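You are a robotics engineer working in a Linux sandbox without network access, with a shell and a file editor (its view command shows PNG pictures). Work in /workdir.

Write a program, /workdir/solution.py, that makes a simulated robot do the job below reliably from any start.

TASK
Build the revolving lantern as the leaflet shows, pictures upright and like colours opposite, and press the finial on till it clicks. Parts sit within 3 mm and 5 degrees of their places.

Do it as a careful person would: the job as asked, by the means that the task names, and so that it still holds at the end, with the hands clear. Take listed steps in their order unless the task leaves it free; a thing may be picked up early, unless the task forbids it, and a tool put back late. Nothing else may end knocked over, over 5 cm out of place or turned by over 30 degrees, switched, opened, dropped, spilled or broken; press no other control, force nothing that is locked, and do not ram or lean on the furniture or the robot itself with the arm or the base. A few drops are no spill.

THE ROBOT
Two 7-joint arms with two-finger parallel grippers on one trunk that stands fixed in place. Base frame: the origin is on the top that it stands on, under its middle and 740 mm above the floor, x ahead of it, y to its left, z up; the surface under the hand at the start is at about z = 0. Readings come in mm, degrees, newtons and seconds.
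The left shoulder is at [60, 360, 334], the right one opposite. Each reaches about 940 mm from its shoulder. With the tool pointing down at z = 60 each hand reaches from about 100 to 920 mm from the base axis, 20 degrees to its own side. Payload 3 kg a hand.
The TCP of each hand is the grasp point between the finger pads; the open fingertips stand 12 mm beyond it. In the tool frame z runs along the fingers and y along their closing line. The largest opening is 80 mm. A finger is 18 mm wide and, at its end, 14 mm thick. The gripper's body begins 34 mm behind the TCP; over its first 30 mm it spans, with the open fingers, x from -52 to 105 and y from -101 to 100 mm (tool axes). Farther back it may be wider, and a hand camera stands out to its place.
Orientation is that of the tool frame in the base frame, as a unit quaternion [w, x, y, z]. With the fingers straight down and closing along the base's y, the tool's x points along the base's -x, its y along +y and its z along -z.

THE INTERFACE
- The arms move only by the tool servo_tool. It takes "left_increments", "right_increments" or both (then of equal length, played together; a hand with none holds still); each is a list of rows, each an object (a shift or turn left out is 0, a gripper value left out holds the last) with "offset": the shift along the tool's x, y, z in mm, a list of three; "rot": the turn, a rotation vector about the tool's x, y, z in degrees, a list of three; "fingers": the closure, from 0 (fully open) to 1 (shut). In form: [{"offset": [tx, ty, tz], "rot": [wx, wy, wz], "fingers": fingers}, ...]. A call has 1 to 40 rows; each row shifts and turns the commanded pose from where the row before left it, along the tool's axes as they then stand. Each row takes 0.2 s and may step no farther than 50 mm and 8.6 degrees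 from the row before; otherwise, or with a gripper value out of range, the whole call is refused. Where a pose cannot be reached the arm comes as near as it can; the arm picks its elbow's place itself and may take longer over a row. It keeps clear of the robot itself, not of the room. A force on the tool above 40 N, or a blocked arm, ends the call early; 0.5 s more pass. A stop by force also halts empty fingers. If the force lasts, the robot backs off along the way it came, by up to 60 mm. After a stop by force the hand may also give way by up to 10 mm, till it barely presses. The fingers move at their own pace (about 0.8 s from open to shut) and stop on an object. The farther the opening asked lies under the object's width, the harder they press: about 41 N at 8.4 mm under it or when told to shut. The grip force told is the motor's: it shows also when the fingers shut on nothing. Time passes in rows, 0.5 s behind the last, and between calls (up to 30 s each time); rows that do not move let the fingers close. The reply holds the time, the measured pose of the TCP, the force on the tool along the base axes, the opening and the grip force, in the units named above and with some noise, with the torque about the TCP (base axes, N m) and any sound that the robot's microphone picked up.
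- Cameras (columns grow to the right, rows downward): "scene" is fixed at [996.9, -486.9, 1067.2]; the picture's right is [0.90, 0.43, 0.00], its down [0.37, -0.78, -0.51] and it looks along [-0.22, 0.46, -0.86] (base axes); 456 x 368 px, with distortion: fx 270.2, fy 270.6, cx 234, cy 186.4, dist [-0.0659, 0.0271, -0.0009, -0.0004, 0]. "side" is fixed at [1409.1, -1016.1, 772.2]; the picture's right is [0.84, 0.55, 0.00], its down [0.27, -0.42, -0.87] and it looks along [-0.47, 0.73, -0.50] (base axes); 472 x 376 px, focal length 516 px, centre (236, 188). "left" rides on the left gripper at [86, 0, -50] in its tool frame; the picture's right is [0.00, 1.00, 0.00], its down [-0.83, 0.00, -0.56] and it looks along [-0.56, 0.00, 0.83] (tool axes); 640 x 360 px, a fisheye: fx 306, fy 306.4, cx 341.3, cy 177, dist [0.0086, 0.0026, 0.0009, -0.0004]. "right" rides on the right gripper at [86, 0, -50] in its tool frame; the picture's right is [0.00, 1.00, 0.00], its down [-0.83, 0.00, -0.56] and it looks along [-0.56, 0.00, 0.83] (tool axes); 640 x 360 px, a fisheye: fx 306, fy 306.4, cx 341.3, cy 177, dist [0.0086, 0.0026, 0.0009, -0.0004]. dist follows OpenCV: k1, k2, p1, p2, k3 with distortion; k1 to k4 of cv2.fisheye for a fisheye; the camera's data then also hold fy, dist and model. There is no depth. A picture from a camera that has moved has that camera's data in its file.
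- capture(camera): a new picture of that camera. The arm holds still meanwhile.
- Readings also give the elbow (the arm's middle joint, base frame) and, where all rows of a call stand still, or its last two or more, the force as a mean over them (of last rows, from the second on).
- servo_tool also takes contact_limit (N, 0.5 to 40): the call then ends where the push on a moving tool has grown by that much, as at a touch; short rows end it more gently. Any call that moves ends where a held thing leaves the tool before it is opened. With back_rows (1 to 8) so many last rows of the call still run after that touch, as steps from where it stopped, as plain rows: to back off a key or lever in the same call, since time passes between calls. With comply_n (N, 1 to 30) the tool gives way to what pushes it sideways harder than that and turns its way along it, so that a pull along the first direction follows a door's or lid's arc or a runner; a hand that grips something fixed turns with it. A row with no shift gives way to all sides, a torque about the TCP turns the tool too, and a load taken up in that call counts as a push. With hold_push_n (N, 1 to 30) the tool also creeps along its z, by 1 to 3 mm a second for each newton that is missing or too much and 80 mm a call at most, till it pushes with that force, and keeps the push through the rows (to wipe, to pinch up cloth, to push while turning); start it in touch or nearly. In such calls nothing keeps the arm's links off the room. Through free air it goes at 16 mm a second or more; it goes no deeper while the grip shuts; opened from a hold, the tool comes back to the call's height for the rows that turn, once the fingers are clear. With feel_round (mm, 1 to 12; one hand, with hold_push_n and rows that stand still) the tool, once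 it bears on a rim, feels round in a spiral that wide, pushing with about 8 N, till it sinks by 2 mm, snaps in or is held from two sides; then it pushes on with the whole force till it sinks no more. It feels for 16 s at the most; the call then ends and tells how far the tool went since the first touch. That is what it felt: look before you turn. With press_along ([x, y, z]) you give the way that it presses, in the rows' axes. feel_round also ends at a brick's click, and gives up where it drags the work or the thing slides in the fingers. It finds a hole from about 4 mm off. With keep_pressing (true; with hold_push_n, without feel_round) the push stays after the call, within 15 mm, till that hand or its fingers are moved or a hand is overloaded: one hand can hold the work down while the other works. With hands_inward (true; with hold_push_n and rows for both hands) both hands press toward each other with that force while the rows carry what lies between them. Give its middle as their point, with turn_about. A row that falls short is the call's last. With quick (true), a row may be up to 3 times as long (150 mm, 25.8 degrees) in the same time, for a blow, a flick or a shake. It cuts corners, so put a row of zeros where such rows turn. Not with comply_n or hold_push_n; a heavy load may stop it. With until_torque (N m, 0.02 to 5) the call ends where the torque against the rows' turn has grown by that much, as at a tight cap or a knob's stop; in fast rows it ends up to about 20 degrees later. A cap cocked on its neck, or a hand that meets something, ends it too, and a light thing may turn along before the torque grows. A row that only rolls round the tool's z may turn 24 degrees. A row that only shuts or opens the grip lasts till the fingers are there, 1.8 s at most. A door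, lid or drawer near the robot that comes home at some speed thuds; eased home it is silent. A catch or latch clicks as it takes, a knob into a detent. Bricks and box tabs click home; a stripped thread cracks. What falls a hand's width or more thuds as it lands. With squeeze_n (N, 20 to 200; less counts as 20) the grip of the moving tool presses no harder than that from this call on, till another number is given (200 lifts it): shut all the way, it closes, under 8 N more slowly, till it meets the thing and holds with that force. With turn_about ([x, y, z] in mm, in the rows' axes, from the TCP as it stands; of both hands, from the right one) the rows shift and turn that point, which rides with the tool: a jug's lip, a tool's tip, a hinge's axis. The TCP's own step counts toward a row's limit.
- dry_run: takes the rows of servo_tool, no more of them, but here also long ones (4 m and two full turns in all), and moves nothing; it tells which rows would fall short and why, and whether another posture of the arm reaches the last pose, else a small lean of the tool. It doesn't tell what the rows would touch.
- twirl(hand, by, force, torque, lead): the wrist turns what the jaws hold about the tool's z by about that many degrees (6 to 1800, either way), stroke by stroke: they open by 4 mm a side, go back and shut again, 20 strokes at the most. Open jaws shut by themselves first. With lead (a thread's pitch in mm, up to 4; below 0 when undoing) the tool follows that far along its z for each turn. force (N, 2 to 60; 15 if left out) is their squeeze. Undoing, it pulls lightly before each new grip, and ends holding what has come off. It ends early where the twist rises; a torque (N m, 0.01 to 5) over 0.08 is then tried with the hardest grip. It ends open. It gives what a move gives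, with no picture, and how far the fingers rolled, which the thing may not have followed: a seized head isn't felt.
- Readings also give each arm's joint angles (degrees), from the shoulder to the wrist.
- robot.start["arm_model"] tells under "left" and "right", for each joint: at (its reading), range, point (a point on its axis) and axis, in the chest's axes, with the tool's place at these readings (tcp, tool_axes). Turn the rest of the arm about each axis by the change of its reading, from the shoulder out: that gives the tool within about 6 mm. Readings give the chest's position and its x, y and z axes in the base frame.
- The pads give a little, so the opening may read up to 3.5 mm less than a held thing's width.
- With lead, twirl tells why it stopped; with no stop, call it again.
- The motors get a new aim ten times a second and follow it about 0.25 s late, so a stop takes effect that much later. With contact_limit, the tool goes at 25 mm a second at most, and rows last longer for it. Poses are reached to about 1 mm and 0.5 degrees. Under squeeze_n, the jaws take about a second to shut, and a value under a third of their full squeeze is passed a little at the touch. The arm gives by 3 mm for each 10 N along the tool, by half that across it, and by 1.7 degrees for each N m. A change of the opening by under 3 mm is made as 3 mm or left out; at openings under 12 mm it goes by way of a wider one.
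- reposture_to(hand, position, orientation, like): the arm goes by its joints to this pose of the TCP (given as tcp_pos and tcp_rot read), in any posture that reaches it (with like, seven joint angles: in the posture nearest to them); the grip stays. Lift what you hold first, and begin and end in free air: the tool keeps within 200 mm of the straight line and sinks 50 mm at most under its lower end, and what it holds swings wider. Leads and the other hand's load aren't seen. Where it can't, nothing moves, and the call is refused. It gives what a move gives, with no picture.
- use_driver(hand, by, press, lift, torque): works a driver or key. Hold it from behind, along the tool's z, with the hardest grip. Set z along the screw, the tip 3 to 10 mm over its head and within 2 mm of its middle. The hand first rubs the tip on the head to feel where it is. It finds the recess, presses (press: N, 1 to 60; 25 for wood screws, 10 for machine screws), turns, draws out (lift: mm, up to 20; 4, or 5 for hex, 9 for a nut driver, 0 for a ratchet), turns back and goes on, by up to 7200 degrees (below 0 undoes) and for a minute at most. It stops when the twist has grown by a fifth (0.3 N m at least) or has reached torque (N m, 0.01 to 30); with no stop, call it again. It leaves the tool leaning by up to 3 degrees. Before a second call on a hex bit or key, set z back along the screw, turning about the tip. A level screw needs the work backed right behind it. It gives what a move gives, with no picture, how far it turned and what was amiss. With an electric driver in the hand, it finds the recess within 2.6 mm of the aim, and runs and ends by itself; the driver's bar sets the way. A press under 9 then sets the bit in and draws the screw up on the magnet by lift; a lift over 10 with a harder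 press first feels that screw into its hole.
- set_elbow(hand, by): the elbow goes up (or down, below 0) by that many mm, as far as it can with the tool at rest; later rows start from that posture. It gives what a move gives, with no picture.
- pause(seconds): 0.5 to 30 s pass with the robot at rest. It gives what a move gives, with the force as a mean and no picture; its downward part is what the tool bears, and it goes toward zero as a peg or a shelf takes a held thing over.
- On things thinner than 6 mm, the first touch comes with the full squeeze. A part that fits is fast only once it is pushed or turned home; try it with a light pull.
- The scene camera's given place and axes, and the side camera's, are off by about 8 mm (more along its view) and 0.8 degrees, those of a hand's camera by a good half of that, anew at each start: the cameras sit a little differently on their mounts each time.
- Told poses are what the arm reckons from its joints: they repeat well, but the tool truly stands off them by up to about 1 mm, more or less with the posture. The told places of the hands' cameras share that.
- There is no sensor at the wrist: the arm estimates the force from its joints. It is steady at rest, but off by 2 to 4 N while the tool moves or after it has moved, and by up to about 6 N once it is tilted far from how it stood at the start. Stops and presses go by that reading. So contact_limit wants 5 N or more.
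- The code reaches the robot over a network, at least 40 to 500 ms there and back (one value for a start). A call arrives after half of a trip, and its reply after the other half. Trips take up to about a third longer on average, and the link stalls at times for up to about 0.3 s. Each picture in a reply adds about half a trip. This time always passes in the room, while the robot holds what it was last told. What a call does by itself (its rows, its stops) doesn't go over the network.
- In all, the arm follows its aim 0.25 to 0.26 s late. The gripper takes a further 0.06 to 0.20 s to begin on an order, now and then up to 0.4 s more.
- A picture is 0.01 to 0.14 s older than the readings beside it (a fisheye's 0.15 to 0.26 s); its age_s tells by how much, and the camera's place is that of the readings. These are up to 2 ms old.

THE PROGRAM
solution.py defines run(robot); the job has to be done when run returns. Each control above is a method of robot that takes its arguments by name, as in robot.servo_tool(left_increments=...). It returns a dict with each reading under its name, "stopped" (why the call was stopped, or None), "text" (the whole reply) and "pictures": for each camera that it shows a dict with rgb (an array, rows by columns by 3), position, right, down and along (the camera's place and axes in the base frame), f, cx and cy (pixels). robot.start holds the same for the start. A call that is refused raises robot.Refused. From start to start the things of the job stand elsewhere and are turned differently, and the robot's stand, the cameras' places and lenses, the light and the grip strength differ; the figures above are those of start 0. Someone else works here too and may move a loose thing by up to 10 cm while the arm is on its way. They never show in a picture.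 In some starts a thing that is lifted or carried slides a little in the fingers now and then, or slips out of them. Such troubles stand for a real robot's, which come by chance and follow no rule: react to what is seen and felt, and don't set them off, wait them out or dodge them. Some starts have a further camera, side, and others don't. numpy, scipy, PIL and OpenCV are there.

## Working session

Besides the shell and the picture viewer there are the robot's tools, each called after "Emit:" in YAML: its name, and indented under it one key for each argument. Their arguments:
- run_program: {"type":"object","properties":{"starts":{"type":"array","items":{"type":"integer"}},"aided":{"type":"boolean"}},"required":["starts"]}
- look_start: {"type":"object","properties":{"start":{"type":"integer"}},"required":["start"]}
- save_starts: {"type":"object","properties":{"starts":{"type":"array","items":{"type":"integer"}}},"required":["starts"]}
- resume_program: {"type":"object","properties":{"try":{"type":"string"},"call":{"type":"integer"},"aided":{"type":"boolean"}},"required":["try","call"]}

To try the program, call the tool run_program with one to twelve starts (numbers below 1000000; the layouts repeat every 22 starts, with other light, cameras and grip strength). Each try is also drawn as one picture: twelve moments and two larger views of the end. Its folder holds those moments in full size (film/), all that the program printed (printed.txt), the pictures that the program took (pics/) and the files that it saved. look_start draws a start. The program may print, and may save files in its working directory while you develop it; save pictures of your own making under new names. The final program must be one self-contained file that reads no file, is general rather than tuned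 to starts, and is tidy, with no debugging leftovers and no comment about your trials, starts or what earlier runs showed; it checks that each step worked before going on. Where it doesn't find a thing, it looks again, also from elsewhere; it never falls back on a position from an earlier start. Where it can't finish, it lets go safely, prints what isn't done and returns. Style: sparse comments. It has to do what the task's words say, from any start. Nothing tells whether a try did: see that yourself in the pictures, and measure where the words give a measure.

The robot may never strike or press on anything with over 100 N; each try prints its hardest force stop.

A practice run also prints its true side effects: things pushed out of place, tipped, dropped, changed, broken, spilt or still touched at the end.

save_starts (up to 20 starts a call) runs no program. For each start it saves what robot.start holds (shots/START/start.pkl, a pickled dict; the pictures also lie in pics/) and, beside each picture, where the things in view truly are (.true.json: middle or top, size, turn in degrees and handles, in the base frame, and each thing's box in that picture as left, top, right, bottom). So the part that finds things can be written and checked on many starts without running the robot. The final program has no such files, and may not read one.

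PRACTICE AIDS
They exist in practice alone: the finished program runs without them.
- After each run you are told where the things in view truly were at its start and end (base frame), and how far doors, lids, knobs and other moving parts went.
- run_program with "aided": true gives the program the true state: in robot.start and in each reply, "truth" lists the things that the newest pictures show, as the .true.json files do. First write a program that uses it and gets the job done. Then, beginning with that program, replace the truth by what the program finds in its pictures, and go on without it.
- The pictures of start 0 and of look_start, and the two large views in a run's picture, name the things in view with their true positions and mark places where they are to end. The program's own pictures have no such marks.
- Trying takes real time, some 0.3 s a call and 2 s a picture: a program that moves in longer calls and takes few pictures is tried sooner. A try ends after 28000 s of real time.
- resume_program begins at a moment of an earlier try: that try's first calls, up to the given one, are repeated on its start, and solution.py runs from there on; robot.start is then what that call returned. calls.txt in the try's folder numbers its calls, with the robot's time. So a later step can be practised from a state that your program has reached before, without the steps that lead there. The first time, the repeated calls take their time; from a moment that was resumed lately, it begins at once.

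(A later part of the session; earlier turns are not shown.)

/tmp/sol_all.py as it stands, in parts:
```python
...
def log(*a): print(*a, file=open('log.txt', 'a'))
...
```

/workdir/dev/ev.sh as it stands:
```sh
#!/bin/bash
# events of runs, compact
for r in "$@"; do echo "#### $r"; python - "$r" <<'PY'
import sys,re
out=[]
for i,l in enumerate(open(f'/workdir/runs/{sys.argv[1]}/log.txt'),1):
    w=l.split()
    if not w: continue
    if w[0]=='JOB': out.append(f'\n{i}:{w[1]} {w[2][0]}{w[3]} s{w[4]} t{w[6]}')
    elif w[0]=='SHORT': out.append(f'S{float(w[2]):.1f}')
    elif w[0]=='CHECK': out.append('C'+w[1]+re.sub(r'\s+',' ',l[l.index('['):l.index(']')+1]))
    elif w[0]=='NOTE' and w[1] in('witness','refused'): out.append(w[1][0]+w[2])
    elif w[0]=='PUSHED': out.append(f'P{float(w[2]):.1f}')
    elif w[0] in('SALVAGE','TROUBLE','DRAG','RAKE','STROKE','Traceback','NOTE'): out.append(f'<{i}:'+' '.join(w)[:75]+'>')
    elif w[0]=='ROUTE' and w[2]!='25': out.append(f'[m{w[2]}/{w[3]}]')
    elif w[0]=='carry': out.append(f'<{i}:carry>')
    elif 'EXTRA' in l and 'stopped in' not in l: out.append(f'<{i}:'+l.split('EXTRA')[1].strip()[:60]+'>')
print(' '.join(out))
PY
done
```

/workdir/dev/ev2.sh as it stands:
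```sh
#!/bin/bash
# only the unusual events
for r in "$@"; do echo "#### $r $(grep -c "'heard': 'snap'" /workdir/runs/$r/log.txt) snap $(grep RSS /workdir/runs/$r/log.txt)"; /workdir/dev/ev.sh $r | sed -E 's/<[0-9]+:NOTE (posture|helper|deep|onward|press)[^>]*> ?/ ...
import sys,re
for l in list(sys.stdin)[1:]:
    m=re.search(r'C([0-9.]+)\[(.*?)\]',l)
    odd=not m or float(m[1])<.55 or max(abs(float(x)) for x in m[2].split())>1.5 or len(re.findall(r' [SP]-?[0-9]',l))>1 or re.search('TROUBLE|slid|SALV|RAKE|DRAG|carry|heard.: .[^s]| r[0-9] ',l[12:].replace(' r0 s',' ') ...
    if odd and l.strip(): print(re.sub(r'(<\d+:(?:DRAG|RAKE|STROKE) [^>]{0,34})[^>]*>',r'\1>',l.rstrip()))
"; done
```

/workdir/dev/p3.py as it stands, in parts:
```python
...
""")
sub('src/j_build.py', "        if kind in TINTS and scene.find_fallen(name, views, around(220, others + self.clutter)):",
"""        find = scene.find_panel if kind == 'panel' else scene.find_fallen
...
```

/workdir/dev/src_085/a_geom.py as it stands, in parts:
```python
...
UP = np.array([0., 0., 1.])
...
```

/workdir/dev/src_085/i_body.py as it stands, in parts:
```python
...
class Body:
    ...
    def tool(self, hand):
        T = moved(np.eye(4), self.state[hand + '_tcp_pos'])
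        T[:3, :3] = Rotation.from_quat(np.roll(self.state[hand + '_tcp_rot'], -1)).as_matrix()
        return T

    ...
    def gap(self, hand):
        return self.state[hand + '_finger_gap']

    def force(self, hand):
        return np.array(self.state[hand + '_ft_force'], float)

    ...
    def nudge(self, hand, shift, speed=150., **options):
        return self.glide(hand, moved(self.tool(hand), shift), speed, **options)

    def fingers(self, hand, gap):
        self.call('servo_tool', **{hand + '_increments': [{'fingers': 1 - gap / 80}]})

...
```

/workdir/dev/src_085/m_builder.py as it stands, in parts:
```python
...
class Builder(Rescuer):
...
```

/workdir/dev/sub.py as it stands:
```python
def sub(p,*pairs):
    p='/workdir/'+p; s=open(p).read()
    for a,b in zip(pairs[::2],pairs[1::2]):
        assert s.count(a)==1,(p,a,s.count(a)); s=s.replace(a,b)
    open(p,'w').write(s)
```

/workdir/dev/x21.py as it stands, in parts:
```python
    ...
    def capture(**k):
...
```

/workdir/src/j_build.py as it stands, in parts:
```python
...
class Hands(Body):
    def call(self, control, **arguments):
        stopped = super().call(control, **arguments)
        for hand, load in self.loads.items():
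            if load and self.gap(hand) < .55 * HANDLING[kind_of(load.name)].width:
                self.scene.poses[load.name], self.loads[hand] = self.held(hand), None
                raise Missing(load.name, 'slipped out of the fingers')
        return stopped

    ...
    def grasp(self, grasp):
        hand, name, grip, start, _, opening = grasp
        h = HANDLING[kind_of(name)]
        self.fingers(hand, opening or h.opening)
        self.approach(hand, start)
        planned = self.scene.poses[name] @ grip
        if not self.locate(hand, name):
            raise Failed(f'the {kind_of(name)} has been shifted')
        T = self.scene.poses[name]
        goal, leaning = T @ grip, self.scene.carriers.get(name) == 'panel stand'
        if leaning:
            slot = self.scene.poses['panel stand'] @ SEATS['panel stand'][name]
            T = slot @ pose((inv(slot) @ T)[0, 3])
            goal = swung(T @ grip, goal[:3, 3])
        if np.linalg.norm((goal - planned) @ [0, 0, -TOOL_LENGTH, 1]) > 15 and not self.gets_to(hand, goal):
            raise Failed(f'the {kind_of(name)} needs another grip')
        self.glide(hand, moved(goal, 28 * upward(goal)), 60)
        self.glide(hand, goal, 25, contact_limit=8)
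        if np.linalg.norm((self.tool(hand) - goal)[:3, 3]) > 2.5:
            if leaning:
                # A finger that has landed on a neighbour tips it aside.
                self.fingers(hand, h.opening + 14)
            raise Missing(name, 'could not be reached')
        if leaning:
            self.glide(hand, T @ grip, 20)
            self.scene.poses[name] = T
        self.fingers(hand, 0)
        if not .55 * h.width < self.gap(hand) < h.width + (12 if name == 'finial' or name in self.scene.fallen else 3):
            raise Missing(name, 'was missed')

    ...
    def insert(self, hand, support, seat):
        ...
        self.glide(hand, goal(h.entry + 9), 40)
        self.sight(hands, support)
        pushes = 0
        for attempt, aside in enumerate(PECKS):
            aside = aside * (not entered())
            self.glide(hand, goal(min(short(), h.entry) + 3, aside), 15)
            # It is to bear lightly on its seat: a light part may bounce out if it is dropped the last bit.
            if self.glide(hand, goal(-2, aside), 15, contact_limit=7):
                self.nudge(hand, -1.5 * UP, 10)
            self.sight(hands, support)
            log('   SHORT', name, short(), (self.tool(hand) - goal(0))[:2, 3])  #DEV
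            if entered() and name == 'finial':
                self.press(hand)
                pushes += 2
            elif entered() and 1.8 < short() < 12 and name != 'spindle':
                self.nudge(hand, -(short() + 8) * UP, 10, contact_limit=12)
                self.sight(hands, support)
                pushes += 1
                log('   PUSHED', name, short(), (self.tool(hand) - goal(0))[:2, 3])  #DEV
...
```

Emit:
run_program:
  starts: [169,170,171,172,173,174,175,176]

```text
start 169: the program ran to its end; ended at 1048 s after 675 calls; force stops 0; side effects: none; picture: runs/085_start169/film.png
truly, at the start (base frame, mm): lantern base middle [617.0, -154.0, 11.0], turned 112.0 degrees; lantern light middle [819.0, 7.0, 9.0], turned -92.0 degrees; spindle middle [727.0, -8.0, 47.0], turned 91.0 degrees; paper drum middle [875.0, 158.0, 36.0], turned 42.0 degrees; grooved post middle [727.0, 32.0, 73.0], turned 91.0 degrees; grooved post middle [726.0, 72.0, 73.0], turned 91.0 degrees; grooved post middle [725.0, 112.0, 73.0], turned 91.0 degrees; grooved post middle [725.0, 152.0, 73.0], turned 91.0 degrees; yellow lantern panel middle [843.0, 327.0, 63.0], turned 100.0 degrees; pink lantern panel middle [810.0, 321.0, 63.0], turned 100.0 degrees; yellow lantern panel middle [772.0, 314.0, 63.0], turned 100.0 degrees; pink lantern panel middle [735.0, 307.0, 63.0], turned 100.0 degrees; top frame middle [819.0, -533.0, 14.0], turned -151.0 degrees; lantern roof middle [816.0, -187.0, 31.0], turned -116.0 degrees; finial middle [820.0, -58.0, 9.0], turned 89.0 degrees; gift box leaflet middle [551.0, 720.0, 133.0], turned 90.0 degrees
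truly, at the end (base frame, mm): lantern base middle [618.0, -154.0, 11.0], turned 112.0 degrees; lantern light middle [619.0, -154.0, 27.0], turned -72.0 degrees; spindle middle [619.0, -154.0, 65.0], turned 11.0 degrees; paper drum middle [619.0, -154.0, 87.0], turned -12.0 degrees; grooved post middle [687.0, -184.0, 73.0], turned 112.0 degrees; grooved post middle [648.0, -85.0, 73.0], turned 22.0 degrees; grooved post middle [589.0, -223.0, 73.0], turned -158.0 degrees; grooved post middle [549.0, -124.0, 73.0], turned 21.0 degrees; yellow lantern panel middle [638.0, -203.0, 73.0], turned -158.0 degrees; pink lantern panel middle [569.0, -174.0, 73.0], turned -68.0 degrees; yellow lantern panel middle [599.0, -105.0, 73.0], turned -158.0 degrees; pink lantern panel middle [668.0, -134.0, 73.0], turned 112.0 degrees; top frame middle [619.0, -154.0, 134.0], turned -68.0 degrees; lantern roof middle [619.0, -154.0, 163.0], turned -68.0 degrees; finial middle [619.0, -154.0, 201.0], turned -83.0 degrees; lantern leaflet middle [578.0, -486.0, 133.0], turned 93.0 degrees
The lantern is built.

start 170: the program ran to its end; ended at 1310 s after 649 calls; force stops 0; side effects: none; picture: runs/085_start170/film.png
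truly, at the start (base frame, mm): lantern base middle [627.0, 5.0, 11.0], turned -3.0 degrees; lantern light middle [852.0, 305.0, 9.0], turned 28.0 degrees; spindle middle [741.0, 156.0, 47.0], turned 101.0 degrees; paper drum middle [880.0, 85.0, 36.0], turned 101.0 degrees; grooved post middle [733.0, 196.0, 73.0], turned 101.0 degrees; grooved post middle [725.0, 235.0, 73.0], turned 101.0 degrees; grooved post middle [717.0, 274.0, 73.0], turned 101.0 degrees; grooved post middle [709.0, 313.0, 73.0], turned 101.0 degrees; yellow lantern panel middle [826.0, 426.0, 63.0], turned 99.0 degrees; pink lantern panel middle [792.0, 420.0, 63.0], turned 99.0 degrees; yellow lantern panel middle [755.0, 415.0, 63.0], turned 99.0 degrees; pink lantern panel middle [717.0, 409.0, 63.0], turned 99.0 degrees; top frame middle [807.0, -414.0, 14.0], turned -134.0 degrees; lantern roof middle [751.0, -187.0, 31.0], turned 64.0 degrees; finial middle [867.0, -242.0, 9.0], turned -133.0 degrees; beater middle [405.0, -194.0, 63.0], turned -90.0 degrees
truly, at the end (base frame, mm): lantern base middle [628.0, 4.0, 11.0], turned -3.0 degrees; lantern light middle [628.0, 4.0, 27.0], turned 87.0 degrees; paper drum middle [628.0, 4.0, 87.0], turned -8.0 degrees; grooved post middle [578.0, 60.0, 73.0], turned 87.0 degrees; grooved post middle [573.0, -46.0, 73.0], turned 87.0 degrees; grooved post middle [684.0, 55.0, 73.0], turned 87.0 degrees; grooved post middle [679.0, -51.0, 73.0], turned 177.0 degrees; yellow lantern panel middle [576.0, 7.0, 73.0], turned 87.0 degrees; pink lantern panel middle [626.0, -49.0, 73.0], turned -3.0 degrees; yellow lantern panel middle [681.0, 2.0, 73.0], turned 87.0 degrees; pink lantern panel middle [632.0, 57.0, 73.0], turned -3.0 degrees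; top frame middle [629.0, 5.0, 134.0], turned -93.0 degrees; lantern roof middle [629.0, 5.0, 163.0], turned 87.0 degrees; finial middle [629.0, 5.0, 201.0], turned -93.0 degrees; xylophone leaflet middle [559.0, 380.0, 133.0], turned -90.0 degrees; lantern leaflet middle [542.0, -354.0, 133.0], turned 90.0 degrees
The lantern is built.

start 171: the program ran to its end; ended at 1203 s after 777 calls; force stops 0; side effects: none; picture: runs/085_start171/film.png
truly, at the start (base frame, mm): lantern base middle [684.0, 18.0, 11.0], turned 80.0 degrees; lantern light middle [885.0, 166.0, 9.0], turned 114.0 degrees; spindle middle [757.0, 155.0, 47.0], turned 79.0 degrees; paper drum middle [895.0, 267.0, 36.0], turned 76.0 degrees; grooved post middle [765.0, 194.0, 73.0], turned 79.0 degrees; grooved post middle [772.0, 233.0, 73.0], turned 79.0 degrees; grooved post middle [779.0, 272.0, 73.0], turned 79.0 degrees; grooved post middle [787.0, 312.0, 73.0], turned 79.0 degrees; yellow lantern panel middle [825.0, 405.0, 63.0], turned 86.0 degrees; pink lantern panel middle [791.0, 407.0, 63.0], turned 86.0 degrees; yellow lantern panel middle [753.0, 409.0, 63.0], turned 86.0 degrees; pink lantern panel middle [715.0, 412.0, 63.0], turned 86.0 degrees; top frame middle [790.0, -425.0, 15.0], turned -165.0 degrees; lantern roof middle [778.0, -154.0, 31.0], turned -88.0 degrees; finial middle [827.0, -32.0, 9.0], turned 174.0 degrees; xylophone leaflet middle [559.0, 380.0, 133.0], turned -90.0 degrees
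truly, at the end (base frame, mm): lantern base middle [684.0, 16.0, 11.0], turned 80.0 degrees; lantern light middle [685.0, 16.0, 27.0], turned 134.0 degrees; spindle middle [684.0, 16.0, 65.0], turned 112.0 degrees; paper drum middle [685.0, 16.0, 87.0], turned -144.0 degrees; grooved post middle [623.0, -27.0, 73.0], turned 80.0 degrees; grooved post middle [745.0, 59.0, 73.0], turned -10.0 degrees; grooved post middle [641.0, 77.0, 73.0], turned 81.0 degrees; grooved post middle [728.0, -45.0, 73.0], turned -9.0 degrees; yellow lantern panel middle [675.0, -36.0, 73.0], turned -9.0 degrees; pink lantern panel middle [736.0, 8.0, 73.0], turned 80.0 degrees; yellow lantern panel middle [693.0, 68.0, 73.0], turned -10.0 degrees; pink lantern panel middle [632.0, 25.0, 73.0], turned 80.0 degrees; top frame middle [684.0, 16.0, 134.0], turned -100.0 degrees; lantern roof middle [685.0, 16.0, 163.0], turned -10.0 degrees; finial middle [685.0, 16.0, 201.0], turned -116.0 degrees; xylophone leaflet middle [559.0, 380.0, 133.0], turned -90.0 degrees
The lantern is built.

start 172: the program ran to its end; ended at 1210 s after 708 calls; force stops 0; side effects: none; picture: runs/085_start172/film.png
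truly, at the start (base frame, mm): lantern base middle [713.0, 13.0, 11.0], turned 87.0 degrees; lantern light middle [883.0, 262.0, 9.0], turned -40.0 degrees; spindle middle [764.0, 134.0, 47.0], turned 103.0 degrees; paper drum middle [870.0, -4.0, 36.0], turned 20.0 degrees; grooved post middle [755.0, 173.0, 73.0], turned 103.0 degrees; grooved post middle [746.0, 212.0, 73.0], turned 103.0 degrees; grooved post middle [738.0, 251.0, 73.0], turned 103.0 degrees; grooved post middle [729.0, 290.0, 73.0], turned 103.0 degrees; yellow lantern panel middle [826.0, 394.0, 63.0], turned 72.0 degrees; pink lantern panel middle [794.0, 404.0, 63.0], turned 72.0 degrees; yellow lantern panel middle [757.0, 416.0, 63.0], turned 72.0 degrees; pink lantern panel middle [721.0, 427.0, 63.0], turned 72.0 degrees; top frame middle [815.0, -333.0, 18.0], turned 175.0 degrees; lantern roof middle [759.0, -158.0, 31.0], turned -103.0 degrees; finial middle [890.0, 160.0, 9.0], turned 156.0 degrees; gift box leaflet middle [551.0, 820.0, 133.0], turned 90.0 degrees
truly, at the end (base frame, mm): lantern base middle [713.0, 13.0, 11.0], turned 87.0 degrees; lantern light middle [713.0, 13.0, 27.0], turned 66.0 degrees; spindle middle [713.0, 14.0, 65.0], turned 118.0 degrees; paper drum middle [713.0, 14.0, 87.0], turned -78.0 degrees; grooved post middle [663.0, 68.0, 73.0], turned -3.0 degrees; grooved post middle [658.0, -37.0, 73.0], turned -3.0 degrees; grooved post middle [769.0, 63.0, 73.0], turned -3.0 degrees; grooved post middle [763.0, -43.0, 73.0], turned -93.0 degrees; yellow lantern panel middle [711.0, -40.0, 73.0], turned -3.0 degrees; pink lantern panel middle [660.0, 15.0, 73.0], turned 87.0 degrees; yellow lantern panel middle [716.0, 65.0, 73.0], turned -3.0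 degrees; pink lantern panel middle [766.0, 10.0, 73.0], turned 87.0 degrees; top frame middle [714.0, 13.0, 134.0], turned 177.0 degrees; lantern roof middle [713.0, 12.0, 163.0], turned -93.0 degrees; finial middle [713.0, 12.0, 201.0], turned 73.0 degrees; xylophone leaflet middle [559.0, 380.0, 133.0], turned -90.0 degrees
The lantern is built.

start 173: the program ran to its end; ended at 1754 s after 923 calls; force stops 0; side effects: none; picture: runs/085_start173/film.png
truly, at the start (base frame, mm): lantern base middle [794.0, 111.0, 11.0], turned 94.0 degrees; lantern light middle [918.0, 142.0, 9.0], turned 132.0 degrees; spindle middle [726.0, 223.0, 47.0], turned 90.0 degrees; paper drum middle [855.0, 261.0, 36.0], turned -66.0 degrees; grooved post middle [726.0, 263.0, 73.0], turned 90.0 degrees; grooved post middle [727.0, 303.0, 73.0], turned 90.0 degrees; grooved post middle [727.0, 343.0, 73.0], turned 90.0 degrees; grooved post middle [727.0, 383.0, 73.0], turned 90.0 degrees; yellow lantern panel middle [839.0, 493.0, 63.0], turned 85.0 degrees; pink lantern panel middle [805.0, 496.0, 63.0], turned 85.0 degrees; yellow lantern panel middle [767.0, 499.0, 63.0], turned 85.0 degrees; pink lantern panel middle [730.0, 503.0, 63.0], turned 85.0 degrees; top frame middle [849.0, -279.0, 14.0], turned 7.0 degrees; lantern roof middle [558.0, 139.0, 31.0], turned 76.0 degrees; finial middle [872.0, -45.0, 9.0], turned -98.0 degrees; beater middle [405.0, -94.0, 63.0], turned -90.0 degrees
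truly, at the end (base frame, mm): lantern base middle [785.0, 119.0, 11.0], turned 97.0 degrees; lantern light middle [785.0, 118.0, 27.0], turned 55.0 degrees; spindle middle [785.0, 118.0, 65.0], turned 108.0 degrees; paper drum middle [786.0, 118.0, 87.0], turned -129.0 degrees; grooved post middle [740.0, 59.0, 73.0], turned 98.0 degrees; grooved post middle [726.0, 165.0, 73.0], turned 97.0 degrees; grooved post middle [831.0, 178.0, 73.0], turned 7.0 degrees; grooved post middle [845.0, 73.0, 73.0], turned -173.0 degrees; yellow lantern panel middle [793.0, 66.0, 73.0], turned 7.0 degrees; pink lantern panel middle [733.0, 112.0, 73.0], turned 97.0 degrees; yellow lantern panel middle [779.0, 172.0, 73.0], turned -173.0 degrees; pink lantern panel middle [838.0, 126.0, 73.0], turned 97.0 degrees; top frame middle [785.0, 118.0, 134.0], turned 98.0 degrees; lantern roof middle [785.0, 119.0, 163.0], turned 8.0 degrees; finial middle [785.0, 119.0, 201.0], turned 143.0 degrees; xylophone leaflet middle [559.0, 480.0, 133.0], turned -90.0 degrees
The lantern is built.

start 174: the program ran to its end; ended at 1505 s after 920 calls; force stops 0; side effects: none; picture: runs/085_start174/film.png
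truly, at the start (base frame, mm): lantern base middle [737.0, 15.0, 11.0], turned 89.0 degrees; lantern light middle [878.0, -51.0, 9.0], turned -69.0 degrees; spindle middle [708.0, 139.0, 47.0], turned 66.0 degrees; paper drum middle [887.0, 97.0, 36.0], turned 122.0 degrees; grooved post middle [725.0, 176.0, 73.0], turned 66.0 degrees; grooved post middle [741.0, 212.0, 73.0], turned 66.0 degrees; grooved post middle [757.0, 249.0, 73.0], turned 66.0 degrees; grooved post middle [773.0, 285.0, 73.0], turned 66.0 degrees; yellow lantern panel middle [817.0, 433.0, 63.0], turned 101.0 degrees; pink lantern panel middle [784.0, 427.0, 63.0], turned 101.0 degrees; yellow lantern panel middle [747.0, 420.0, 63.0], turned 101.0 degrees; pink lantern panel middle [709.0, 413.0, 63.0], turned 101.0 degrees; top frame middle [841.0, -395.0, 14.0], turned 1.0 degrees; lantern roof middle [753.0, -187.0, 31.0], turned -85.0 degrees; finial middle [888.0, 223.0, 9.0], turned -118.0 degrees; beater middle [405.0, -194.0, 63.0], turned -90.0 degrees
truly, at the end (base frame, mm): lantern base middle [738.0, 13.0, 11.0], turned 89.0 degrees; lantern light middle [739.0, 13.0, 27.0], turned -126.0 degrees; spindle middle [739.0, 12.0, 65.0], turned 16.0 degrees; paper drum middle [739.0, 13.0, 87.0], turned 30.0 degrees; grooved post middle [791.0, -41.0, 73.0], turned -91.0 degrees; grooved post middle [687.0, 67.0, 73.0], turned -1.0 degrees; grooved post middle [685.0, -39.0, 73.0], turned 89.0 degrees; grooved post middle [793.0, 65.0, 73.0], turned -1.0 degrees; yellow lantern panel middle [740.0, 66.0, 73.0], turned -1.0 degrees; pink lantern panel middle [791.0, 12.0, 73.0], turned 89.0 degrees; yellow lantern panel middle [738.0, -41.0, 73.0], turned -1.0 degrees; pink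 lantern panel middle [686.0, 14.0, 73.0], turned 89.0 degrees; top frame middle [739.0, 12.0, 134.0], turned 89.0 degrees; lantern roof middle [739.0, 13.0, 163.0], turned 89.0 degrees; finial middle [739.0, 13.0, 201.0], turned 14.0 degrees; xylophone leaflet middle [559.0, 380.0, 133.0], turned -90.0 degrees
The lantern is built.

start 175: the program ran to its end; ended at 1363 s after 786 calls; force stops 0; side effects: none; picture: runs/085_start175/film.png
truly, at the start (base frame, mm): lantern base middle [727.0, 4.0, 11.0], turned 6.0 degrees; lantern light middle [849.0, 8.0, 9.0], turned 155.0 degrees; spindle middle [719.0, 129.0, 47.0], turned 84.0 degrees; paper drum middle [909.0, 425.0, 36.0], turned -100.0 degrees; grooved post middle [723.0, 169.0, 73.0], turned 84.0 degrees; grooved post middle [727.0, 209.0, 73.0], turned 84.0 degrees; grooved post middle [731.0, 249.0, 73.0], turned 84.0 degrees; grooved post middle [735.0, 289.0, 73.0], turned 84.0 degrees; yellow lantern panel middle [830.0, 391.0, 63.0], turned 86.0 degrees; pink lantern panel middle [797.0, 394.0, 63.0], turned 86.0 degrees; yellow lantern panel middle [759.0, 397.0, 63.0], turned 86.0 degrees; pink lantern panel middle [721.0, 399.0, 63.0], turned 86.0 degrees; top frame middle [811.0, -439.0, 15.0], turned 62.0 degrees; lantern roof middle [831.0, -187.0, 31.0], turned 125.0 degrees; finial middle [894.0, -57.0, 9.0], turned -55.0 degrees; beater middle [405.0, -194.0, 63.0], turned -90.0 degrees
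truly, at the end (base frame, mm): lantern base middle [727.0, 4.0, 11.0], turned 6.0 degrees; lantern light middle [727.0, 4.0, 27.0], turned -168.0 degrees; spindle middle [728.0, 4.0, 65.0], turned 20.0 degrees; paper drum middle [728.0, 4.0, 87.0], turned -127.0 degrees; grooved post middle [774.0, 63.0, 73.0], turned -174.0 degrees; grooved post middle [680.0, -54.0, 73.0], turned 6.0 degrees; grooved post middle [786.0, -43.0, 73.0], turned -174.0 degrees; grooved post middle [668.0, 51.0, 73.0], turned 6.0 degrees; yellow lantern panel middle [721.0, 57.0, 73.0], turned 6.0 degrees; pink lantern panel middle [674.0, -1.0, 73.0], turned -84.0 degrees; yellow lantern panel middle [733.0, -49.0, 73.0], turned -174.0 degrees; pink lantern panel middle [780.0, 10.0, 73.0], turned 96.0 degrees; top frame middle [728.0, 4.0, 134.0], turned 96.0 degrees; lantern roof middle [728.0, 5.0, 163.0], turned 96.0 degrees; finial middle [728.0, 5.0, 201.0], turned -99.0 degrees; xylophone leaflet middle [559.0, 380.0, 133.0], turned -90.0 degrees
The lantern is built.

start 176: the program ran to its end; ended at 1551 s after 808 calls; force stops 0; side effects: none; picture: runs/085_start176/film.png
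truly, at the start (base frame, mm): lantern base middle [571.0, 37.0, 11.0], turned 76.0 degrees; lantern light middle [854.0, 60.0, 9.0], turned 71.0 degrees; spindle middle [762.0, 134.0, 47.0], turned 79.0 degrees; paper drum middle [709.0, -18.0, 36.0], turned -92.0 degrees; grooved post middle [769.0, 173.0, 73.0], turned 79.0 degrees; grooved post middle [777.0, 212.0, 73.0], turned 79.0 degrees; grooved post middle [784.0, 252.0, 73.0], turned 79.0 degrees; grooved post middle [792.0, 291.0, 73.0], turned 79.0 degrees; yellow lantern panel middle [813.0, 439.0, 63.0], turned 100.0 degrees; pink lantern panel middle [779.0, 433.0, 63.0], turned 100.0 degrees; yellow lantern panel middle [742.0, 427.0, 63.0], turned 100.0 degrees; pink lantern panel middle [705.0, 421.0, 63.0], turned 100.0 degrees; top frame middle [827.0, -371.0, 16.0], turned -76.0 degrees; lantern roof middle [762.0, -202.0, 31.0], turned 88.0 degrees; finial middle [905.0, -173.0, 9.0], turned 166.0 degrees; lantern leaflet middle [547.0, -315.0, 133.0], turned 90.0 degrees
truly, at the end (base frame, mm): lantern base middle [593.0, 75.0, 11.0], turned 69.0 degrees; lantern light middle [594.0, 76.0, 27.0], turned -127.0 degrees; spindle middle [594.0, 75.0, 65.0], turned 103.0 degrees; paper drum middle [593.0, 76.0, 87.0], turned -66.0 degrees; grooved post middle [524.0, 45.0, 73.0], turned -21.0 degrees; grooved post middle [662.0, 106.0, 73.0], turned -21.0 degrees; grooved post middle [563.0, 144.0, 73.0], turned 159.0 degrees; grooved post middle [623.0, 7.0, 73.0], turned 159.0 degrees; yellow lantern panel middle [544.0, 95.0, 73.0], turned 69.0 degrees; pink lantern panel middle [612.0, 124.0, 73.0], turned -21.0 degrees; yellow lantern panel middle [643.0, 57.0, 73.0], turned 69.0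 degrees; pink lantern panel middle [574.0, 26.0, 73.0], turned 159.0 degrees; top frame middle [594.0, 75.0, 134.0], turned -21.0 degrees; lantern roof middle [594.0, 76.0, 163.0], turned -21.0 degrees; finial middle [594.0, 76.0, 201.0], turned -112.0 degrees; xylophone leaflet middle [559.0, 380.0, 133.0], turned -90.0 degrees
The lantern is built.
```

```bash
cd /workdir && cat > dev/ev3.sh <<'E'
#!/bin/bash
r=$1; shift
bash /workdir/dev/ev2.sh $(for s in "$@"; do echo ${r}_start$s; done) | cut -c1-460 | grep -vE "^[0-9]+:[a-z#0-9]+ [lr][0-9] s[0-9.]+ t-?[0-9]+ w[0-9.]+( <[0-9]+:NOTE slid[^>]*>)? S-?[0-9.]+ C0.[5-9][0-9]*\[[^]]*\]( <[0-9]+:(carry|DRAG)[^>]*>)*$" | grep -vE "^(<[0-9]+:carry> ?)*$"
E
bash dev/ev3.sh 085 {169..176}
```

```text
#### 085_start169 1 snap RSS 376 cpu 230
#### 085_start170 1 snap RSS 262 cpu 221
#### 085_start171 1 snap RSS 844 cpu 290
512:drum l0 s0.63 t-20 w0.8 S1.0 C0.59[ 9.65 -2.54 1.71] <613:TROUBLE the drum does not sit right>
1186:panel#3 l0 s0.73 t-10 w0.49 S107.8 S-0.1 C0.59[ 0.01 0.38 -0.15]
1442:panel#1 l2 s0.91 t0 <1474:TROUBLE the panel could not be reached>
2102:roof r0 s0.95 t0 w0.28 S1.1 C0.49[-0.17 -0.31 0.16] <2198:carry> <2199:carry>
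2402:finial r0 s0.8 t65 w0.23 S1.3 <2565:{'heard': 'snap'}> C0.54[-0.04 -0.06 0.31]
#### 085_start172 1 snap RSS 722 cpu 220
#### 085_start173 1 snap RSS 986 cpu 309
<75:RAKE finial 0 None None> <78:RAKE light 0.03622884295253985 ('left',> <101:STROKE 0.10206510437698443 0.070364332738> w0.1 S0.5 C0.94[-0.26 0.16 0.34]
206:light l0 s0.11 t-40 w0.57 S0.2 C0.92[0.86 0.32 0.17] <308:RAKE finial 0 None None>
311:spindle l0 s0.79 t-15 w0.4 S11.6 S10.2 S0.1 C0.74[0.1 2.52 2.61] <494:TROUBLE the spindle does not sit right> <497:SALVAGE spindle 0.855 ('left', 26, 0, array([ 0., 0., 73., 139., -80., 37.]> w0.32 S0.1 C0.65[-0.04 -1.01 -0.12]
631:spindle l0 s0.84 t-15 <675:NOTE slid [-0.2 0.7 4.6]> w0.43 <716:NOTE slid [-1.6 -2.1 -4.8]> S0.5 C0.81[ 0.83 -1.82 0.1 ] <775:RAKE finial 0 None None>
778:drum l0 s0.93 t10 w0.59 S0.7 C0.7[0.14 0.4 0.46] <875:RAKE finial 0 None None> <878:DRAG post stand post#0 left [36. 0. 0.]>
1225:post#2 l0 s0.92 t-5 w0.3 S-0.1 C0.89[ 0.06 -0.15 -0.02] <1323:RAKE finial 0.059314842335443624 ('righ> <1343:STROKE 0.1481789043270987 0.0781353498509> w0.7 S-0.1 C0.8[-0.53 -0.43 -0.4 ]
1972:frame r0 s0.72 t30 <1991:TROUBLE the frame slipped out of the fingers>
#### 085_start174 1 snap RSS 972 cpu 333
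<76:RAKE finial 6.168948394733202e-05 ('lef> <79:RAKE light 0.0905762279657887 ('right',> <100:STROKE 0.21677635226805467 0.164064483416> w0.45 S-0.2 C0.78[-0.17 0.44 0.01]
201:light r0 s0.35 t-30 w0.42 S0.2 C0.73[-0.35 0.59 0.09] <297:RAKE finial 0.001223617097904737 ('left>
300:spindle r0 s0.81 t25 w0.46 S0.4 C0.69[0.38 0.7 0.2 ] <436:RAKE finial 0.0008872787705089011 ('lef>
439:drum l0 s0.59 t30 w0.85 S1.0 S1.0 C0.61[-0.09 0.21 0.95] <561:RAKE finial 0.0395147181968399 ('left',> <587:STROKE 0.06127614699100557 0.049068425183> <621:STROKE 0.11541450418303233 0.062664533078> w0.28 S0.3 C0.77[ 0.47 -0.1 -0.12] <732:carry>
1517:panel#1 l3 s0.6 t25 <1550:TROUBLE the panel could not be reached>
1600:panel#1 l3 s0.74 t30 <1629:TROUBLE the panel could not be reached>
1675:panel#1 l3 s0.37 t-15 <1704:TROUBLE the panel could not be reached>
2153:frame r0 s0.95 t0 <2161:TROUBLE the frame is not where it was>
2276:roof r0 s0.96 t10 <2294:TROUBLE the roof slipped out of the fingers>
#### 085_start175 1 snap RSS 760 cpu 275
<74:RAKE finial 0 None None>
77:light l0 s0.42 t-30 w0.3 S0.5 C0.84[-0.29 -0.5 0.04] <166:RAKE finial 0.053903719212192204 ('righ> <187:STROKE 0.09737662707190771 0.075788148852> <222:STROKE 0.145643451726174 0.03031287170204> w0.41 S0.1 C0.85[-0.2 0.08 0.12] <335:carry>
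535:spindle l0 s0.81 t-15 w0.5 <614:NOTE slid [-1.6 -1.6 -3.6]> S0.3 C0.73[-0.26 -0.56 0.09] <674:RAKE drum 0.2893762908502528 ('left', '> <695:STROKE 0.5062318893175032 0.3996836687202> w0.43 S0.3 C0.52[ 0.02 -0.29 0.01]
2241:finial r0 s0.81 t65 w0.41 S1.5 <2406:{'heard': 'snap'}> C0.54[-0.29 0. 0.23]
#### 085_start176 1 snap RSS 748 cpu 286
1239:panel#2 l0 s0.78 t0 <1272:TROUBLE the panel could not be reached>
1450:panel#1 l3 s0.67 t5 <1483:TROUBLE the panel could not be reached>
```

```bash
cd /workdir && cat > dev/pl.sh <<'E'
#!/bin/bash
# pl.sh RUN from to minshare
sed -n "$2,$3p" /workdir/runs/$1/log.txt | cut -c1-165 | grep -vE "repos|^ROUTE|^  view|pause|^TWIST" | awk -v m=${4:-0.7} '/^  fit/{ k=$3 $4 $5; sh=0; for(i=1;i<=NF;i++) if($i=="share") sh=$(i+1); if (k!=pk && best!="") {print best; best=""; bs=-1}; pk=k; if (sh>bs) {bs=sh; best=$0}; next} {if (best!="") {print best; best=""; bs=-1}; print}' | sed 's/stopped in row.*/STOP/'
E
sed -i 's/k=$3 $4 $5/k=$3 ($4=="stand"? $5:$4)/' dev/pl.sh; bash dev/pl.sh 085_start174 1517 1790; echo; bash dev/pl.sh 085_start176 1239 1330 | head -22
```

```text
JOB panel#1 left 3 0.6 tilt 25
  [537 892.6] servo l  p[685.8  15.9 162.3] F[-0.9 -0.5 -0.5] M[-0.07 -0.13 -0.03] g15.0  
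  fit 833 panel v[118] share 0.88 d[ 0.86 -0.44  0.   -2.73  0.   -0.05] at [805.87 431.71   8.02] yaw 101.3 lean 5.2
  [544 903.3] servo l  p[797.7 430.4 138.7] F[-2.  -0.1 -0.2] M[ 0.02 -0.23 -0.07] g15.0  
  [545 904.7] servo l {'contact_limit': 8} p[797.8 430.  130.9] F[-0.2  0.6  1.4] M[ 0.01 -0.24  0.21] g15.0 STOP
  [546 905.8] servo l  p[797.7 430.  131. ] F[-0.4  0.9  0.9] M[ 0.   -0.25  0.19] g29.0  
TROUBLE the panel could not be reached
  [547 906.8] servo l  p[797.  429.5 131.1] F[-1.2  0.8  1.4] M[ 0.07 -0.33  0.2 ] g40.9  
  [548 908.8] servo l  p[796.9 429.7 181.2] F[-0.4  1.6  0.3] M[-0.22 -0.25  0.08] g40.9  
  fit 847 panel v[119, 120, 121] share 0.82 d[ 0.77 -0.16  0.   -4.84  0.   -0.06] at [805.62 431.57   8.  ] yaw 101.3 lean 4.8
  fit 875 panel v[120, 121] share 0.04 d[-0.   -0.03  0.    0.31 -0.    0.02] at [795.7   12.5   18.49] yaw -90.9 lean 4.7
PLANS [('panel#0', 'l', 2, 0.79), ('panel#1', 'l', 3, 0.74), ('panel#2', 'l', 0, 0.95)]
JOB panel#1 left 3 0.74 tilt 30
  [563 934.4] servo l  p[720.  480.2 380.2] F[-1.1 -1.  -1.5] M[ 0.25 -0.22  0.05] g15.0  
  fit 885 panel v[122] share 0.92 d[-1.05 -0.66 -0.   -0.15 -0.    0.21] at [806.36 431.07   8.06] yaw 101.4 lean 5.1
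  [567 939.8] servo l  p[798.2 429.4 138.2] F[-1.2 -1.2 -1.7] M[-0.06 -0.2   0.09] g15.0  
  [568 941.1] servo l {'contact_limit': 8} p[798.3 429.3 131.1] F[-1.2 -0.8  2.1] M[ 0.08 -0.12  0.1 ] g15.0 STOP
  [569 942.1] servo l  p[798.3 429.3 131.2] F[-1.1 -1.1  1.9] M[ 0.09 -0.1   0.1 ] g29.0  
TROUBLE the panel could not be reached
  [570 943.3] servo l  p[798.4 429.3 131.1] F[-2.  -1.3  1.4] M[ 0.17 -0.17  0.11] g40.9  
  [571 945.4] servo l  p[797.3 429.1 181.1] F[-1.2 -0.6 -0.6] M[ 0.07 -0.1  -0.07] g40.9  
  fit 900 panel v[123, 124, 125] share 0.85 d[-0.43 -0.22 -0.   -0.    0.    0.2 ] at [805.81 431.59   8.02] yaw 101.4 lean 5.0
PLANS [('panel#0', 'l', 0, 0.74), ('panel#1', 'l', 3, 0.37), ('panel#2', 'l', 2, 0.86)]
JOB panel#1 left 3 0.37 tilt -15
  [582 962.5] servo l  p[720.  480.1 380. ] F[ 0.8 -0.8 -0.6] M[ 0.13 -0.09 -0.06] g15.0  
  fit 933 panel v[126] share 0.91 d[-0.9  -0.24 -0.   -2.39 -0.   -0.21] at [806.18 430.73   8.01] yaw 101.4 lean 4.9
  [586 968.1] servo l  p[803.6 405.  137.9] F[-1.3 -0.1 -1. ] M[ 0.05 -0.38  0.1 ] g15.0  
  [587 969.5] servo l {'contact_limit': 8} p[803.6 404.4 130.3] F[ 0.  -0.2  0.1] M[-0.04 -0.16  0.04] g15.0 STOP
  [588 970.7] servo l  p[803.6 404.3 130.4] F[-0.1 -0.5 -0.3] M[-0.05 -0.16  0.03] g29.0  
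TROUBLE the panel could not be reached
  [589 971.8] servo l  p[803.6 404.2 130.4] F[ 0.2 -0.8 -1. ] M[ 0.07 -0.12  0.06] g40.9  
  [590 973.8] servo l  p[803.2 404.5 180.2] F[ 0.9 -0.2 -1.2] M[ 0.16 -0.17  0.04] g40.9  
  fit 948 panel v[127, 128, 129] share 0.83 d[-0.45  0.11 -0.   -2.3  -0.   -0.14] at [805.75 431.1    8.  ] yaw 101.5 lean 4.8
PLANS [('panel#0', 'l', 2, 0.62), ('panel#1', 'l', 3, 0.32), ('panel#2', 'l', 0, 0.74)]
JOB panel#1 left 3 0.32 tilt -15
  [602 992.9] servo l  p[719.4 480.2 379.8] F[-0.6 -0.6 -0.5] M[ 0.12 -0.23  0.  ] g15.0  
  fit 985 panel v[130] share 0.93 d[ 1.16 -0.37 -0.   -0.07  0.    0.12] at [805.76 432.18   8.03] yaw 101.5 lean 5.1
  [609 1004.5] servo l  p[793.3 455.  137.3] F[ 0.4 -0.9  0.6] M[-0.12 -0.08 -0.12] g15.0  
  [610 1006.4] servo l {'contact_limit': 8} p[792.1 454.9 109. ] F[-0.3  0.2 -0.5] M[-0.08 -0.01  0.04] g15.0  
  [611 1007.6] servo l  p[800.2 457.1 109.9] F[-1.1  0.1 -0.4] M[ 0.   -0.21  0.05] g15.0  
  [612 1008.6] servo l  p[800.3 457.1 110. ] F[-1.1  0.2 -0.2] M[-0.03 -0.22  0.06] g4.0  
  [613 1010.2] servo l  p[800.1 456.3 134.6] F[-0.7 -0.6 -1.9] M[-0.04 -0.15 -0.21] g4.0  
  [614 1011.5] servo l  p[800.  456.3 170.3] F[-1.5  0.1 -0.9] M[-0.06 -0.31 -0.01] g4.0  
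NOTE witness 0.38 [-126.86 -219.73   92.35]

JOB panel#2 left 0 0.78 tilt 0
  [490 935.6] servo l  p[572.9  26.  160.7] F[-1.1  1.7  1.5] M[-0.34 -0.1  -0.07] g15.2  
  fit 616 panel v[106] share 0.90 d[-0.23  1.19 -0.    1.87 -0.    0.03] at [762.41 429.87   8.05] yaw 100.0 lean 4.4
  [497 948.8] servo l  p[768.9 430.8 135.5] F[-0.3  0.9  2.4] M[-0.06 -0.17 -0.04] g15.2  
  [498 950.5] servo l {'contact_limit': 8} p[769.4 431.1 128.7] F[0.  0.2 2.8] M[-0.29 -0.16  0.02] g15.2 STOP
  [499 951.8] servo l  p[769.3 431.2 128.8] F[0.  0.5 2.1] M[-0.27 -0.15  0.04] g28.8  
TROUBLE the panel could not be reached
  [500 953.2] servo l  p[769.4 431.2 128.6] F[-0.2  0.4  3.8] M[-0.25 -0.22  0.07] g40.8  
  [501 955.5] servo l  p[768.8 431.3 177.7] F[-1.6  0.8  1.2] M[-0.13 -0.47  0.12] g40.8  
```

```bash
cd /workdir && bash dev/pl.sh 085_start173 365 497 | tail -42
```

```text
NOTE witness 0.4 [ -65.67 -245.07   92.35]
  fit 126 lantern v[35, 36] share 0.93 d[-0.08 -0.66  0.05  0.01 -0.    0.1 ] at [793.56 110.12   0.05] yaw 4.1 lean 0.0
  fit 128 lantern v[36] share 0.90 d[ 1.49  1.13  0.71 -0.01  0.01 -0.01] at [794.96 111.36   0.76] yaw 4.0 lean 0.0
  fit 137 spindle v[35, 36] share 0.80 d[ 2.12  0.11  1.8   0.01 -1.28 -0.  ] at [794.14 112.02  67.73] yaw 64.0 lean 1.3
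  fit 140 light v[35, 36] share 0.68 d[ 0.68  0.4   0.   -0.    0.   -0.  ] at [794.16 109.61  18.05] yaw -71.0 lean 0.0
  [196 381.0] servo l  p[794.6 108.9  92.5] F[1.8 1.8 0.9] M[-0.18  0.27  0.02] g5.9  
  fit 141 lantern v[37, 38] share 0.93 d[ 0.16 -0.08  0.01  0.    0.   -0.01] at [793.72 110.05   0.06] yaw 4.1 lean 0.0
  fit 143 lantern v[38] share 0.92 d[ 1.3   1.13  0.83 -0.    0.01 -0.01] at [794.94 111.27   0.89] yaw 4.0 lean 0.0
  fit 152 spindle v[37, 38] share 0.81 d[ 1.55 -0.13  2.62  0.02 -0.63  0.  ] at [794.74 110.18  46.43] yaw 64.1 lean 0.5
  [200 386.0] servo l  p[794.5 109.9  86.1] F[1.3 1.4 0.1] M[-0.14  0.18  0.17] g5.9  
  [201 387.8] servo l {'contact_limit': 7} p[795.1 109.8  82.8] F[1.3 2.  0.6] M[-0.17  0.3   0.1 ] g5.9 STOP
  [202 389.0] servo l  p[794.3 109.5  82.6] F[-0.3  1.4  3.6] M[0.06 0.2  0.09] g5.9  
  fit 155 lantern v[39, 40] share 0.92 d[ 0.11  0.11 -0.17 -0.01 -0.    0.02] at [793.83 110.17  -0.11] yaw 4.1 lean 0.0
  fit 157 lantern v[40] share 0.89 d[ 1.16  1.06  0.91 -0.01  0.01 -0.01] at [794.91 111.3    0.81] yaw 4.1 lean 0.0
  fit 158 spindle v[39, 40] share 0.83 d[ 0.38  0.09 -0.13 -0.02  0.15 -0.  ] at [794.59 109.77  35.51] yaw 64.1 lean 0.3
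   SHORT spindle 11.617523168683519 [0.06 0.31]
  [206 394.0] servo l  p[794.  109.3  83.5] F[0.9 1.1 0. ] M[-0.02  0.2   0.09] g5.9  
  [207 395.6] servo l {'contact_limit': 7} p[794.1 108.9  81.8] F[ 0.8  1.6 -0.2] M[-0.06  0.07  0.07] g5.9 STOP
  [208 396.8] servo l  p[794.1 108.8  81.2] F[ 0.9  1.4 -0.5] M[-0.07  0.1   0.13] g5.9  
  fit 169 lantern v[41, 42] share 0.94 d[-0.11 -0.13 -0.05 -0.01 -0.01 -0.  ] at [793.72 110.02  -0.15] yaw 4.1 lean 0.0
  fit 171 lantern v[42] share 0.93 d[ 1.26  1.15  1.01 -0.01  0.01 -0.  ] at [794.9  111.26   0.85] yaw 4.1 lean 0.0
  fit 178 spindle v[41, 42] share 0.82 d[-0.64  0.03 -1.74  0.   -1.51  0.  ] at [793.68 107.72  31.94] yaw 64.1 lean 1.1
   SHORT spindle 10.243623245146878 [ 0.08 -0.15]
  [212 401.9] servo l  p[795.1 109.5  83.9] F[1.7 2.4 1.2] M[-0.25  0.21 -0.02] g5.9  
  [213 403.8] servo l {'contact_limit': 7} p[795.7 108.8  71. ] F[-0.2  1.3  3.1] M[-0.03  0.2   0.04] g5.9  
  fit 183 lantern v[43, 44] share 0.92 d[ 1.   -0.14  0.11 -0.    0.01 -0.02] at [794.73 109.95  -0.04] yaw 4.0 lean 0.0
  fit 185 lantern v[44] share 0.90 d[ 1.32  1.19  0.86 -0.01  0.   -0.01] at [795.96 111.24   0.82] yaw 4.0 lean 0.0
  fit 186 spindle v[43, 44] share 0.76 d[ 0.07 -0.04 -0.25 -0.    0.05 -0.  ] at [795.82 109.34  24.03] yaw 64.1 lean 0.3
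   SHORT spindle 0.07751326744725873 [ 0.67 -0.  ]
  [217 409.6] servo l  p[796.8 108.7  70.8] F[1.9 1.7 5.3] M[-0.27  0.29  0.08] g14.1  
  [219 418.0] servo l  p[795.2 108.8  78.2] F[1.7 0.5 0.6] M[-0.07  0.27 -0.04] g14.1  
  [220 419.3] servo l  p[795.1 108.8  78. ] F[1.6 0.5 0.5] M[-0.06  0.26 -0.04] g25.9  
  [221 421.0] servo l  p[795.6 108.7 122. ] F[1.5 0.9 1.1] M[0.   0.05 0.03] g25.9  
  fit 197 lantern v[45, 46] share 0.90 d[ 0.45  0.01 -0.01  0.   -0.01 -0.03] at [795.18 109.99  -0.05] yaw 4.0 lean 0.0
  fit 199 lantern v[46] share 0.87 d[ 1.11  1.16  0.88 -0.02  0.   -0.01] at [796.21 111.23   0.83] yaw 4.0 lean 0.0
  fit 201 spindle v[45, 46] share 0.74 d[ 0.08  2.64  1.62  6.75  1.13 -0.  ] at [793.56 110.68  26.56] yaw 64.1 lean 6.8
   CHECK 0.74 [0.1  2.52 2.61] 6.844810800070923
  fit 205 spindle v[45, 46] share 0.76 d[ 1.43  0.26  0.24 -0.45  2.74  0.12] at [793.39 110.2   26.85] yaw 64.3 lean 7.4
TROUBLE the spindle does not sit right
  [225 425.9] servo l  p[796.  108.4 122. ] F[0.8 1.6 1.6] M[-0.06  0.03  0.04] g38.1  
  [226 428.3] servo l  p[795.8 108.6 172.1] F[ 2.1  0.1 -0.1] M[ 0.01  0.1  -0.14] g38.1  
SALVAGE spindle 0.855 ('left', 26, 0, array([  0.,   0.,  73., 139., -80.,  37.]))
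```

```bash
cd /workdir && PYTHONPATH=dev python - <<'E'
from sub import sub
sub('src/j_build.py', """                self.fingers(hand, h.opening + 14)
""", """                self.nudge(hand, -1.5 * UP, 10)
                self.fingers(hand, h.opening + 30)
""")
E
cat > dev/x22.py <<'E'
def truth(b):
    r = b.robot.capture(camera='right')
    t = r.get('truth') or []
    t = t.get('things', []) if isinstance(t, dict) else t
    return [(x['name'][-5:], x['centre'], x.get('tilt')) for x in t if x['name'] in ('lantern light', 'spindle', 'lantern base')]
def run(robot):
    b = Builder(robot); h = 'left'
    def show(tag): print(tag, b.tool(h)[:3, 3], b.force(h), b.gap(h), truth(b))
    try:
        b.call('pause', seconds=1); show('in')
        b.nudge(h, -2.5 * UP, 50, gap=14); b.call('pause', seconds=1); show('palm')
        for k in range(STEPS):
            b.nudge(h, 11 / STEPS * UP, 2); show('rise')
        b.fingers(h, 26); show('open')
        b.nudge(h, 45 * UP, 60); show('up')
    except Exception: print(traceback.format_exc()[-600:])
STEPS = 1
E
python dev/build.py dev/hooks.py dev/x22.py; sed -n '210,222p' runs/085_start173/calls.txt | cut -c1-150
```

```text
210 398.5 s capture
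211 399.1 s capture
212 401.9 s servo_tool
213 403.8 s servo_tool
214 405.3 s pause
215 405.6 s capture
216 406.3 s capture
217 409.6 s servo_tool
218 411.5 s pause
219 418.0 s servo_tool
220 419.3 s servo_tool
221 421.0 s servo_tool
222 422.5 s pause
```

Emit:
resume_program:
  try: "085_start173"
  call: 216
  aided: true

```text
start 173: the program ran to its end; ended at 424 s after 11 calls; force stops 0; side effects: none; picture: runs/086_start173/film.png
truly, at the start (base frame, mm): lantern base middle [794.0, 111.0, 11.0], turned 94.0 degrees; lantern light middle [918.0, 142.0, 9.0], turned 132.0 degrees; spindle middle [726.0, 223.0, 47.0], turned 90.0 degrees; paper drum middle [855.0, 261.0, 36.0], turned -66.0 degrees; grooved post middle [726.0, 263.0, 73.0], turned 90.0 degrees; grooved post middle [727.0, 303.0, 73.0], turned 90.0 degrees; grooved post middle [727.0, 343.0, 73.0], turned 90.0 degrees; grooved post middle [727.0, 383.0, 73.0], turned 90.0 degrees; yellow lantern panel middle [839.0, 493.0, 63.0], turned 85.0 degrees; pink lantern panel middle [805.0, 496.0, 63.0], turned 85.0 degrees; yellow lantern panel middle [767.0, 499.0, 63.0], turned 85.0 degrees; pink lantern panel middle [730.0, 503.0, 63.0], turned 85.0 degrees; top frame middle [849.0, -279.0, 14.0], turned 7.0 degrees; lantern roof middle [558.0, 139.0, 31.0], turned 76.0 degrees; finial middle [872.0, -45.0, 9.0], turned -98.0 degrees; beater middle [405.0, -94.0, 63.0], turned -90.0 degrees
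truly, at the end (base frame, mm): lantern base middle [795.0, 110.0, 11.0], turned 94.0 degrees; lantern light middle [795.0, 110.0, 27.0], turned 63.0 degrees; spindle middle [795.0, 110.0, 65.0], turned 9.0 degrees; paper drum middle [855.0, 261.0, 36.0], turned -66.0 degrees; grooved post middle [726.0, 264.0, 73.0], turned 90.0 degrees; grooved post middle [727.0, 304.0, 73.0], turned 90.0 degrees; grooved post middle [727.0, 344.0, 73.0], turned 90.0 degrees; grooved post middle [728.0, 384.0, 73.0], turned 90.0 degrees; yellow lantern panel middle [839.0, 493.0, 63.0], turned 85.0 degrees; pink lantern panel middle [805.0, 496.0, 63.0], turned 85.0 degrees; yellow lantern panel middle [767.0, 499.0, 63.0], turned 85.0 degrees; pink lantern panel middle [730.0, 503.0, 63.0], turned 85.0 degrees; top frame middle [849.0, -279.0, 14.0], turned 7.0 degrees; lantern roof middle [558.0, 139.0, 31.0], turned 76.0 degrees; finial middle [872.0, -45.0, 9.0], turned -98.0 degrees; post stand middle [727.0, 304.0, 9.0], turned 90.0 degrees
in [795.9 108.8  70.8] [0.1 1.1 2.9] 5.9 [(' base', [795.0, 110.0, 11.0], 0), ('light', [796.0, 111.0, 27.0], 0), ('indle', [796.0, 109.0, 65.0], 2)]
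palm [796.7 108.8  70.7] [-0.1  1.1  4.2] 14.1 [(' base', [795.0, 110.0, 11.0], 0), ('light', [796.0, 110.0, 27.0], 0), ('indle', [796.0, 109.0, 65.0], 2)]
rise [795.1 108.8  77.8] [ 2.4  2.1 -1.1] 14.1 [(' base', [795.0, 110.0, 11.0], 0), ('light', [795.0, 110.0, 27.0], 0), ('indle', [795.0, 110.0, 65.0], 0)]
open [795.1 108.8  77.6] [ 2.4  1.9 -1.2] 25.9 [(' base', [795.0, 110.0, 11.0], 0), ('light', [795.0, 110.0, 27.0], 0), ('indle', [795.0, 110.0, 65.0], 0)]
up [795.5 108.6 121.7] [0.6 1.7 0.5] 25.9 [(' base', [795.0, 110.0, 11.0], 0), ('light', [795.0, 110.0, 27.0], 0), ('indle', [795.0, 110.0, 65.0], 0)]
```

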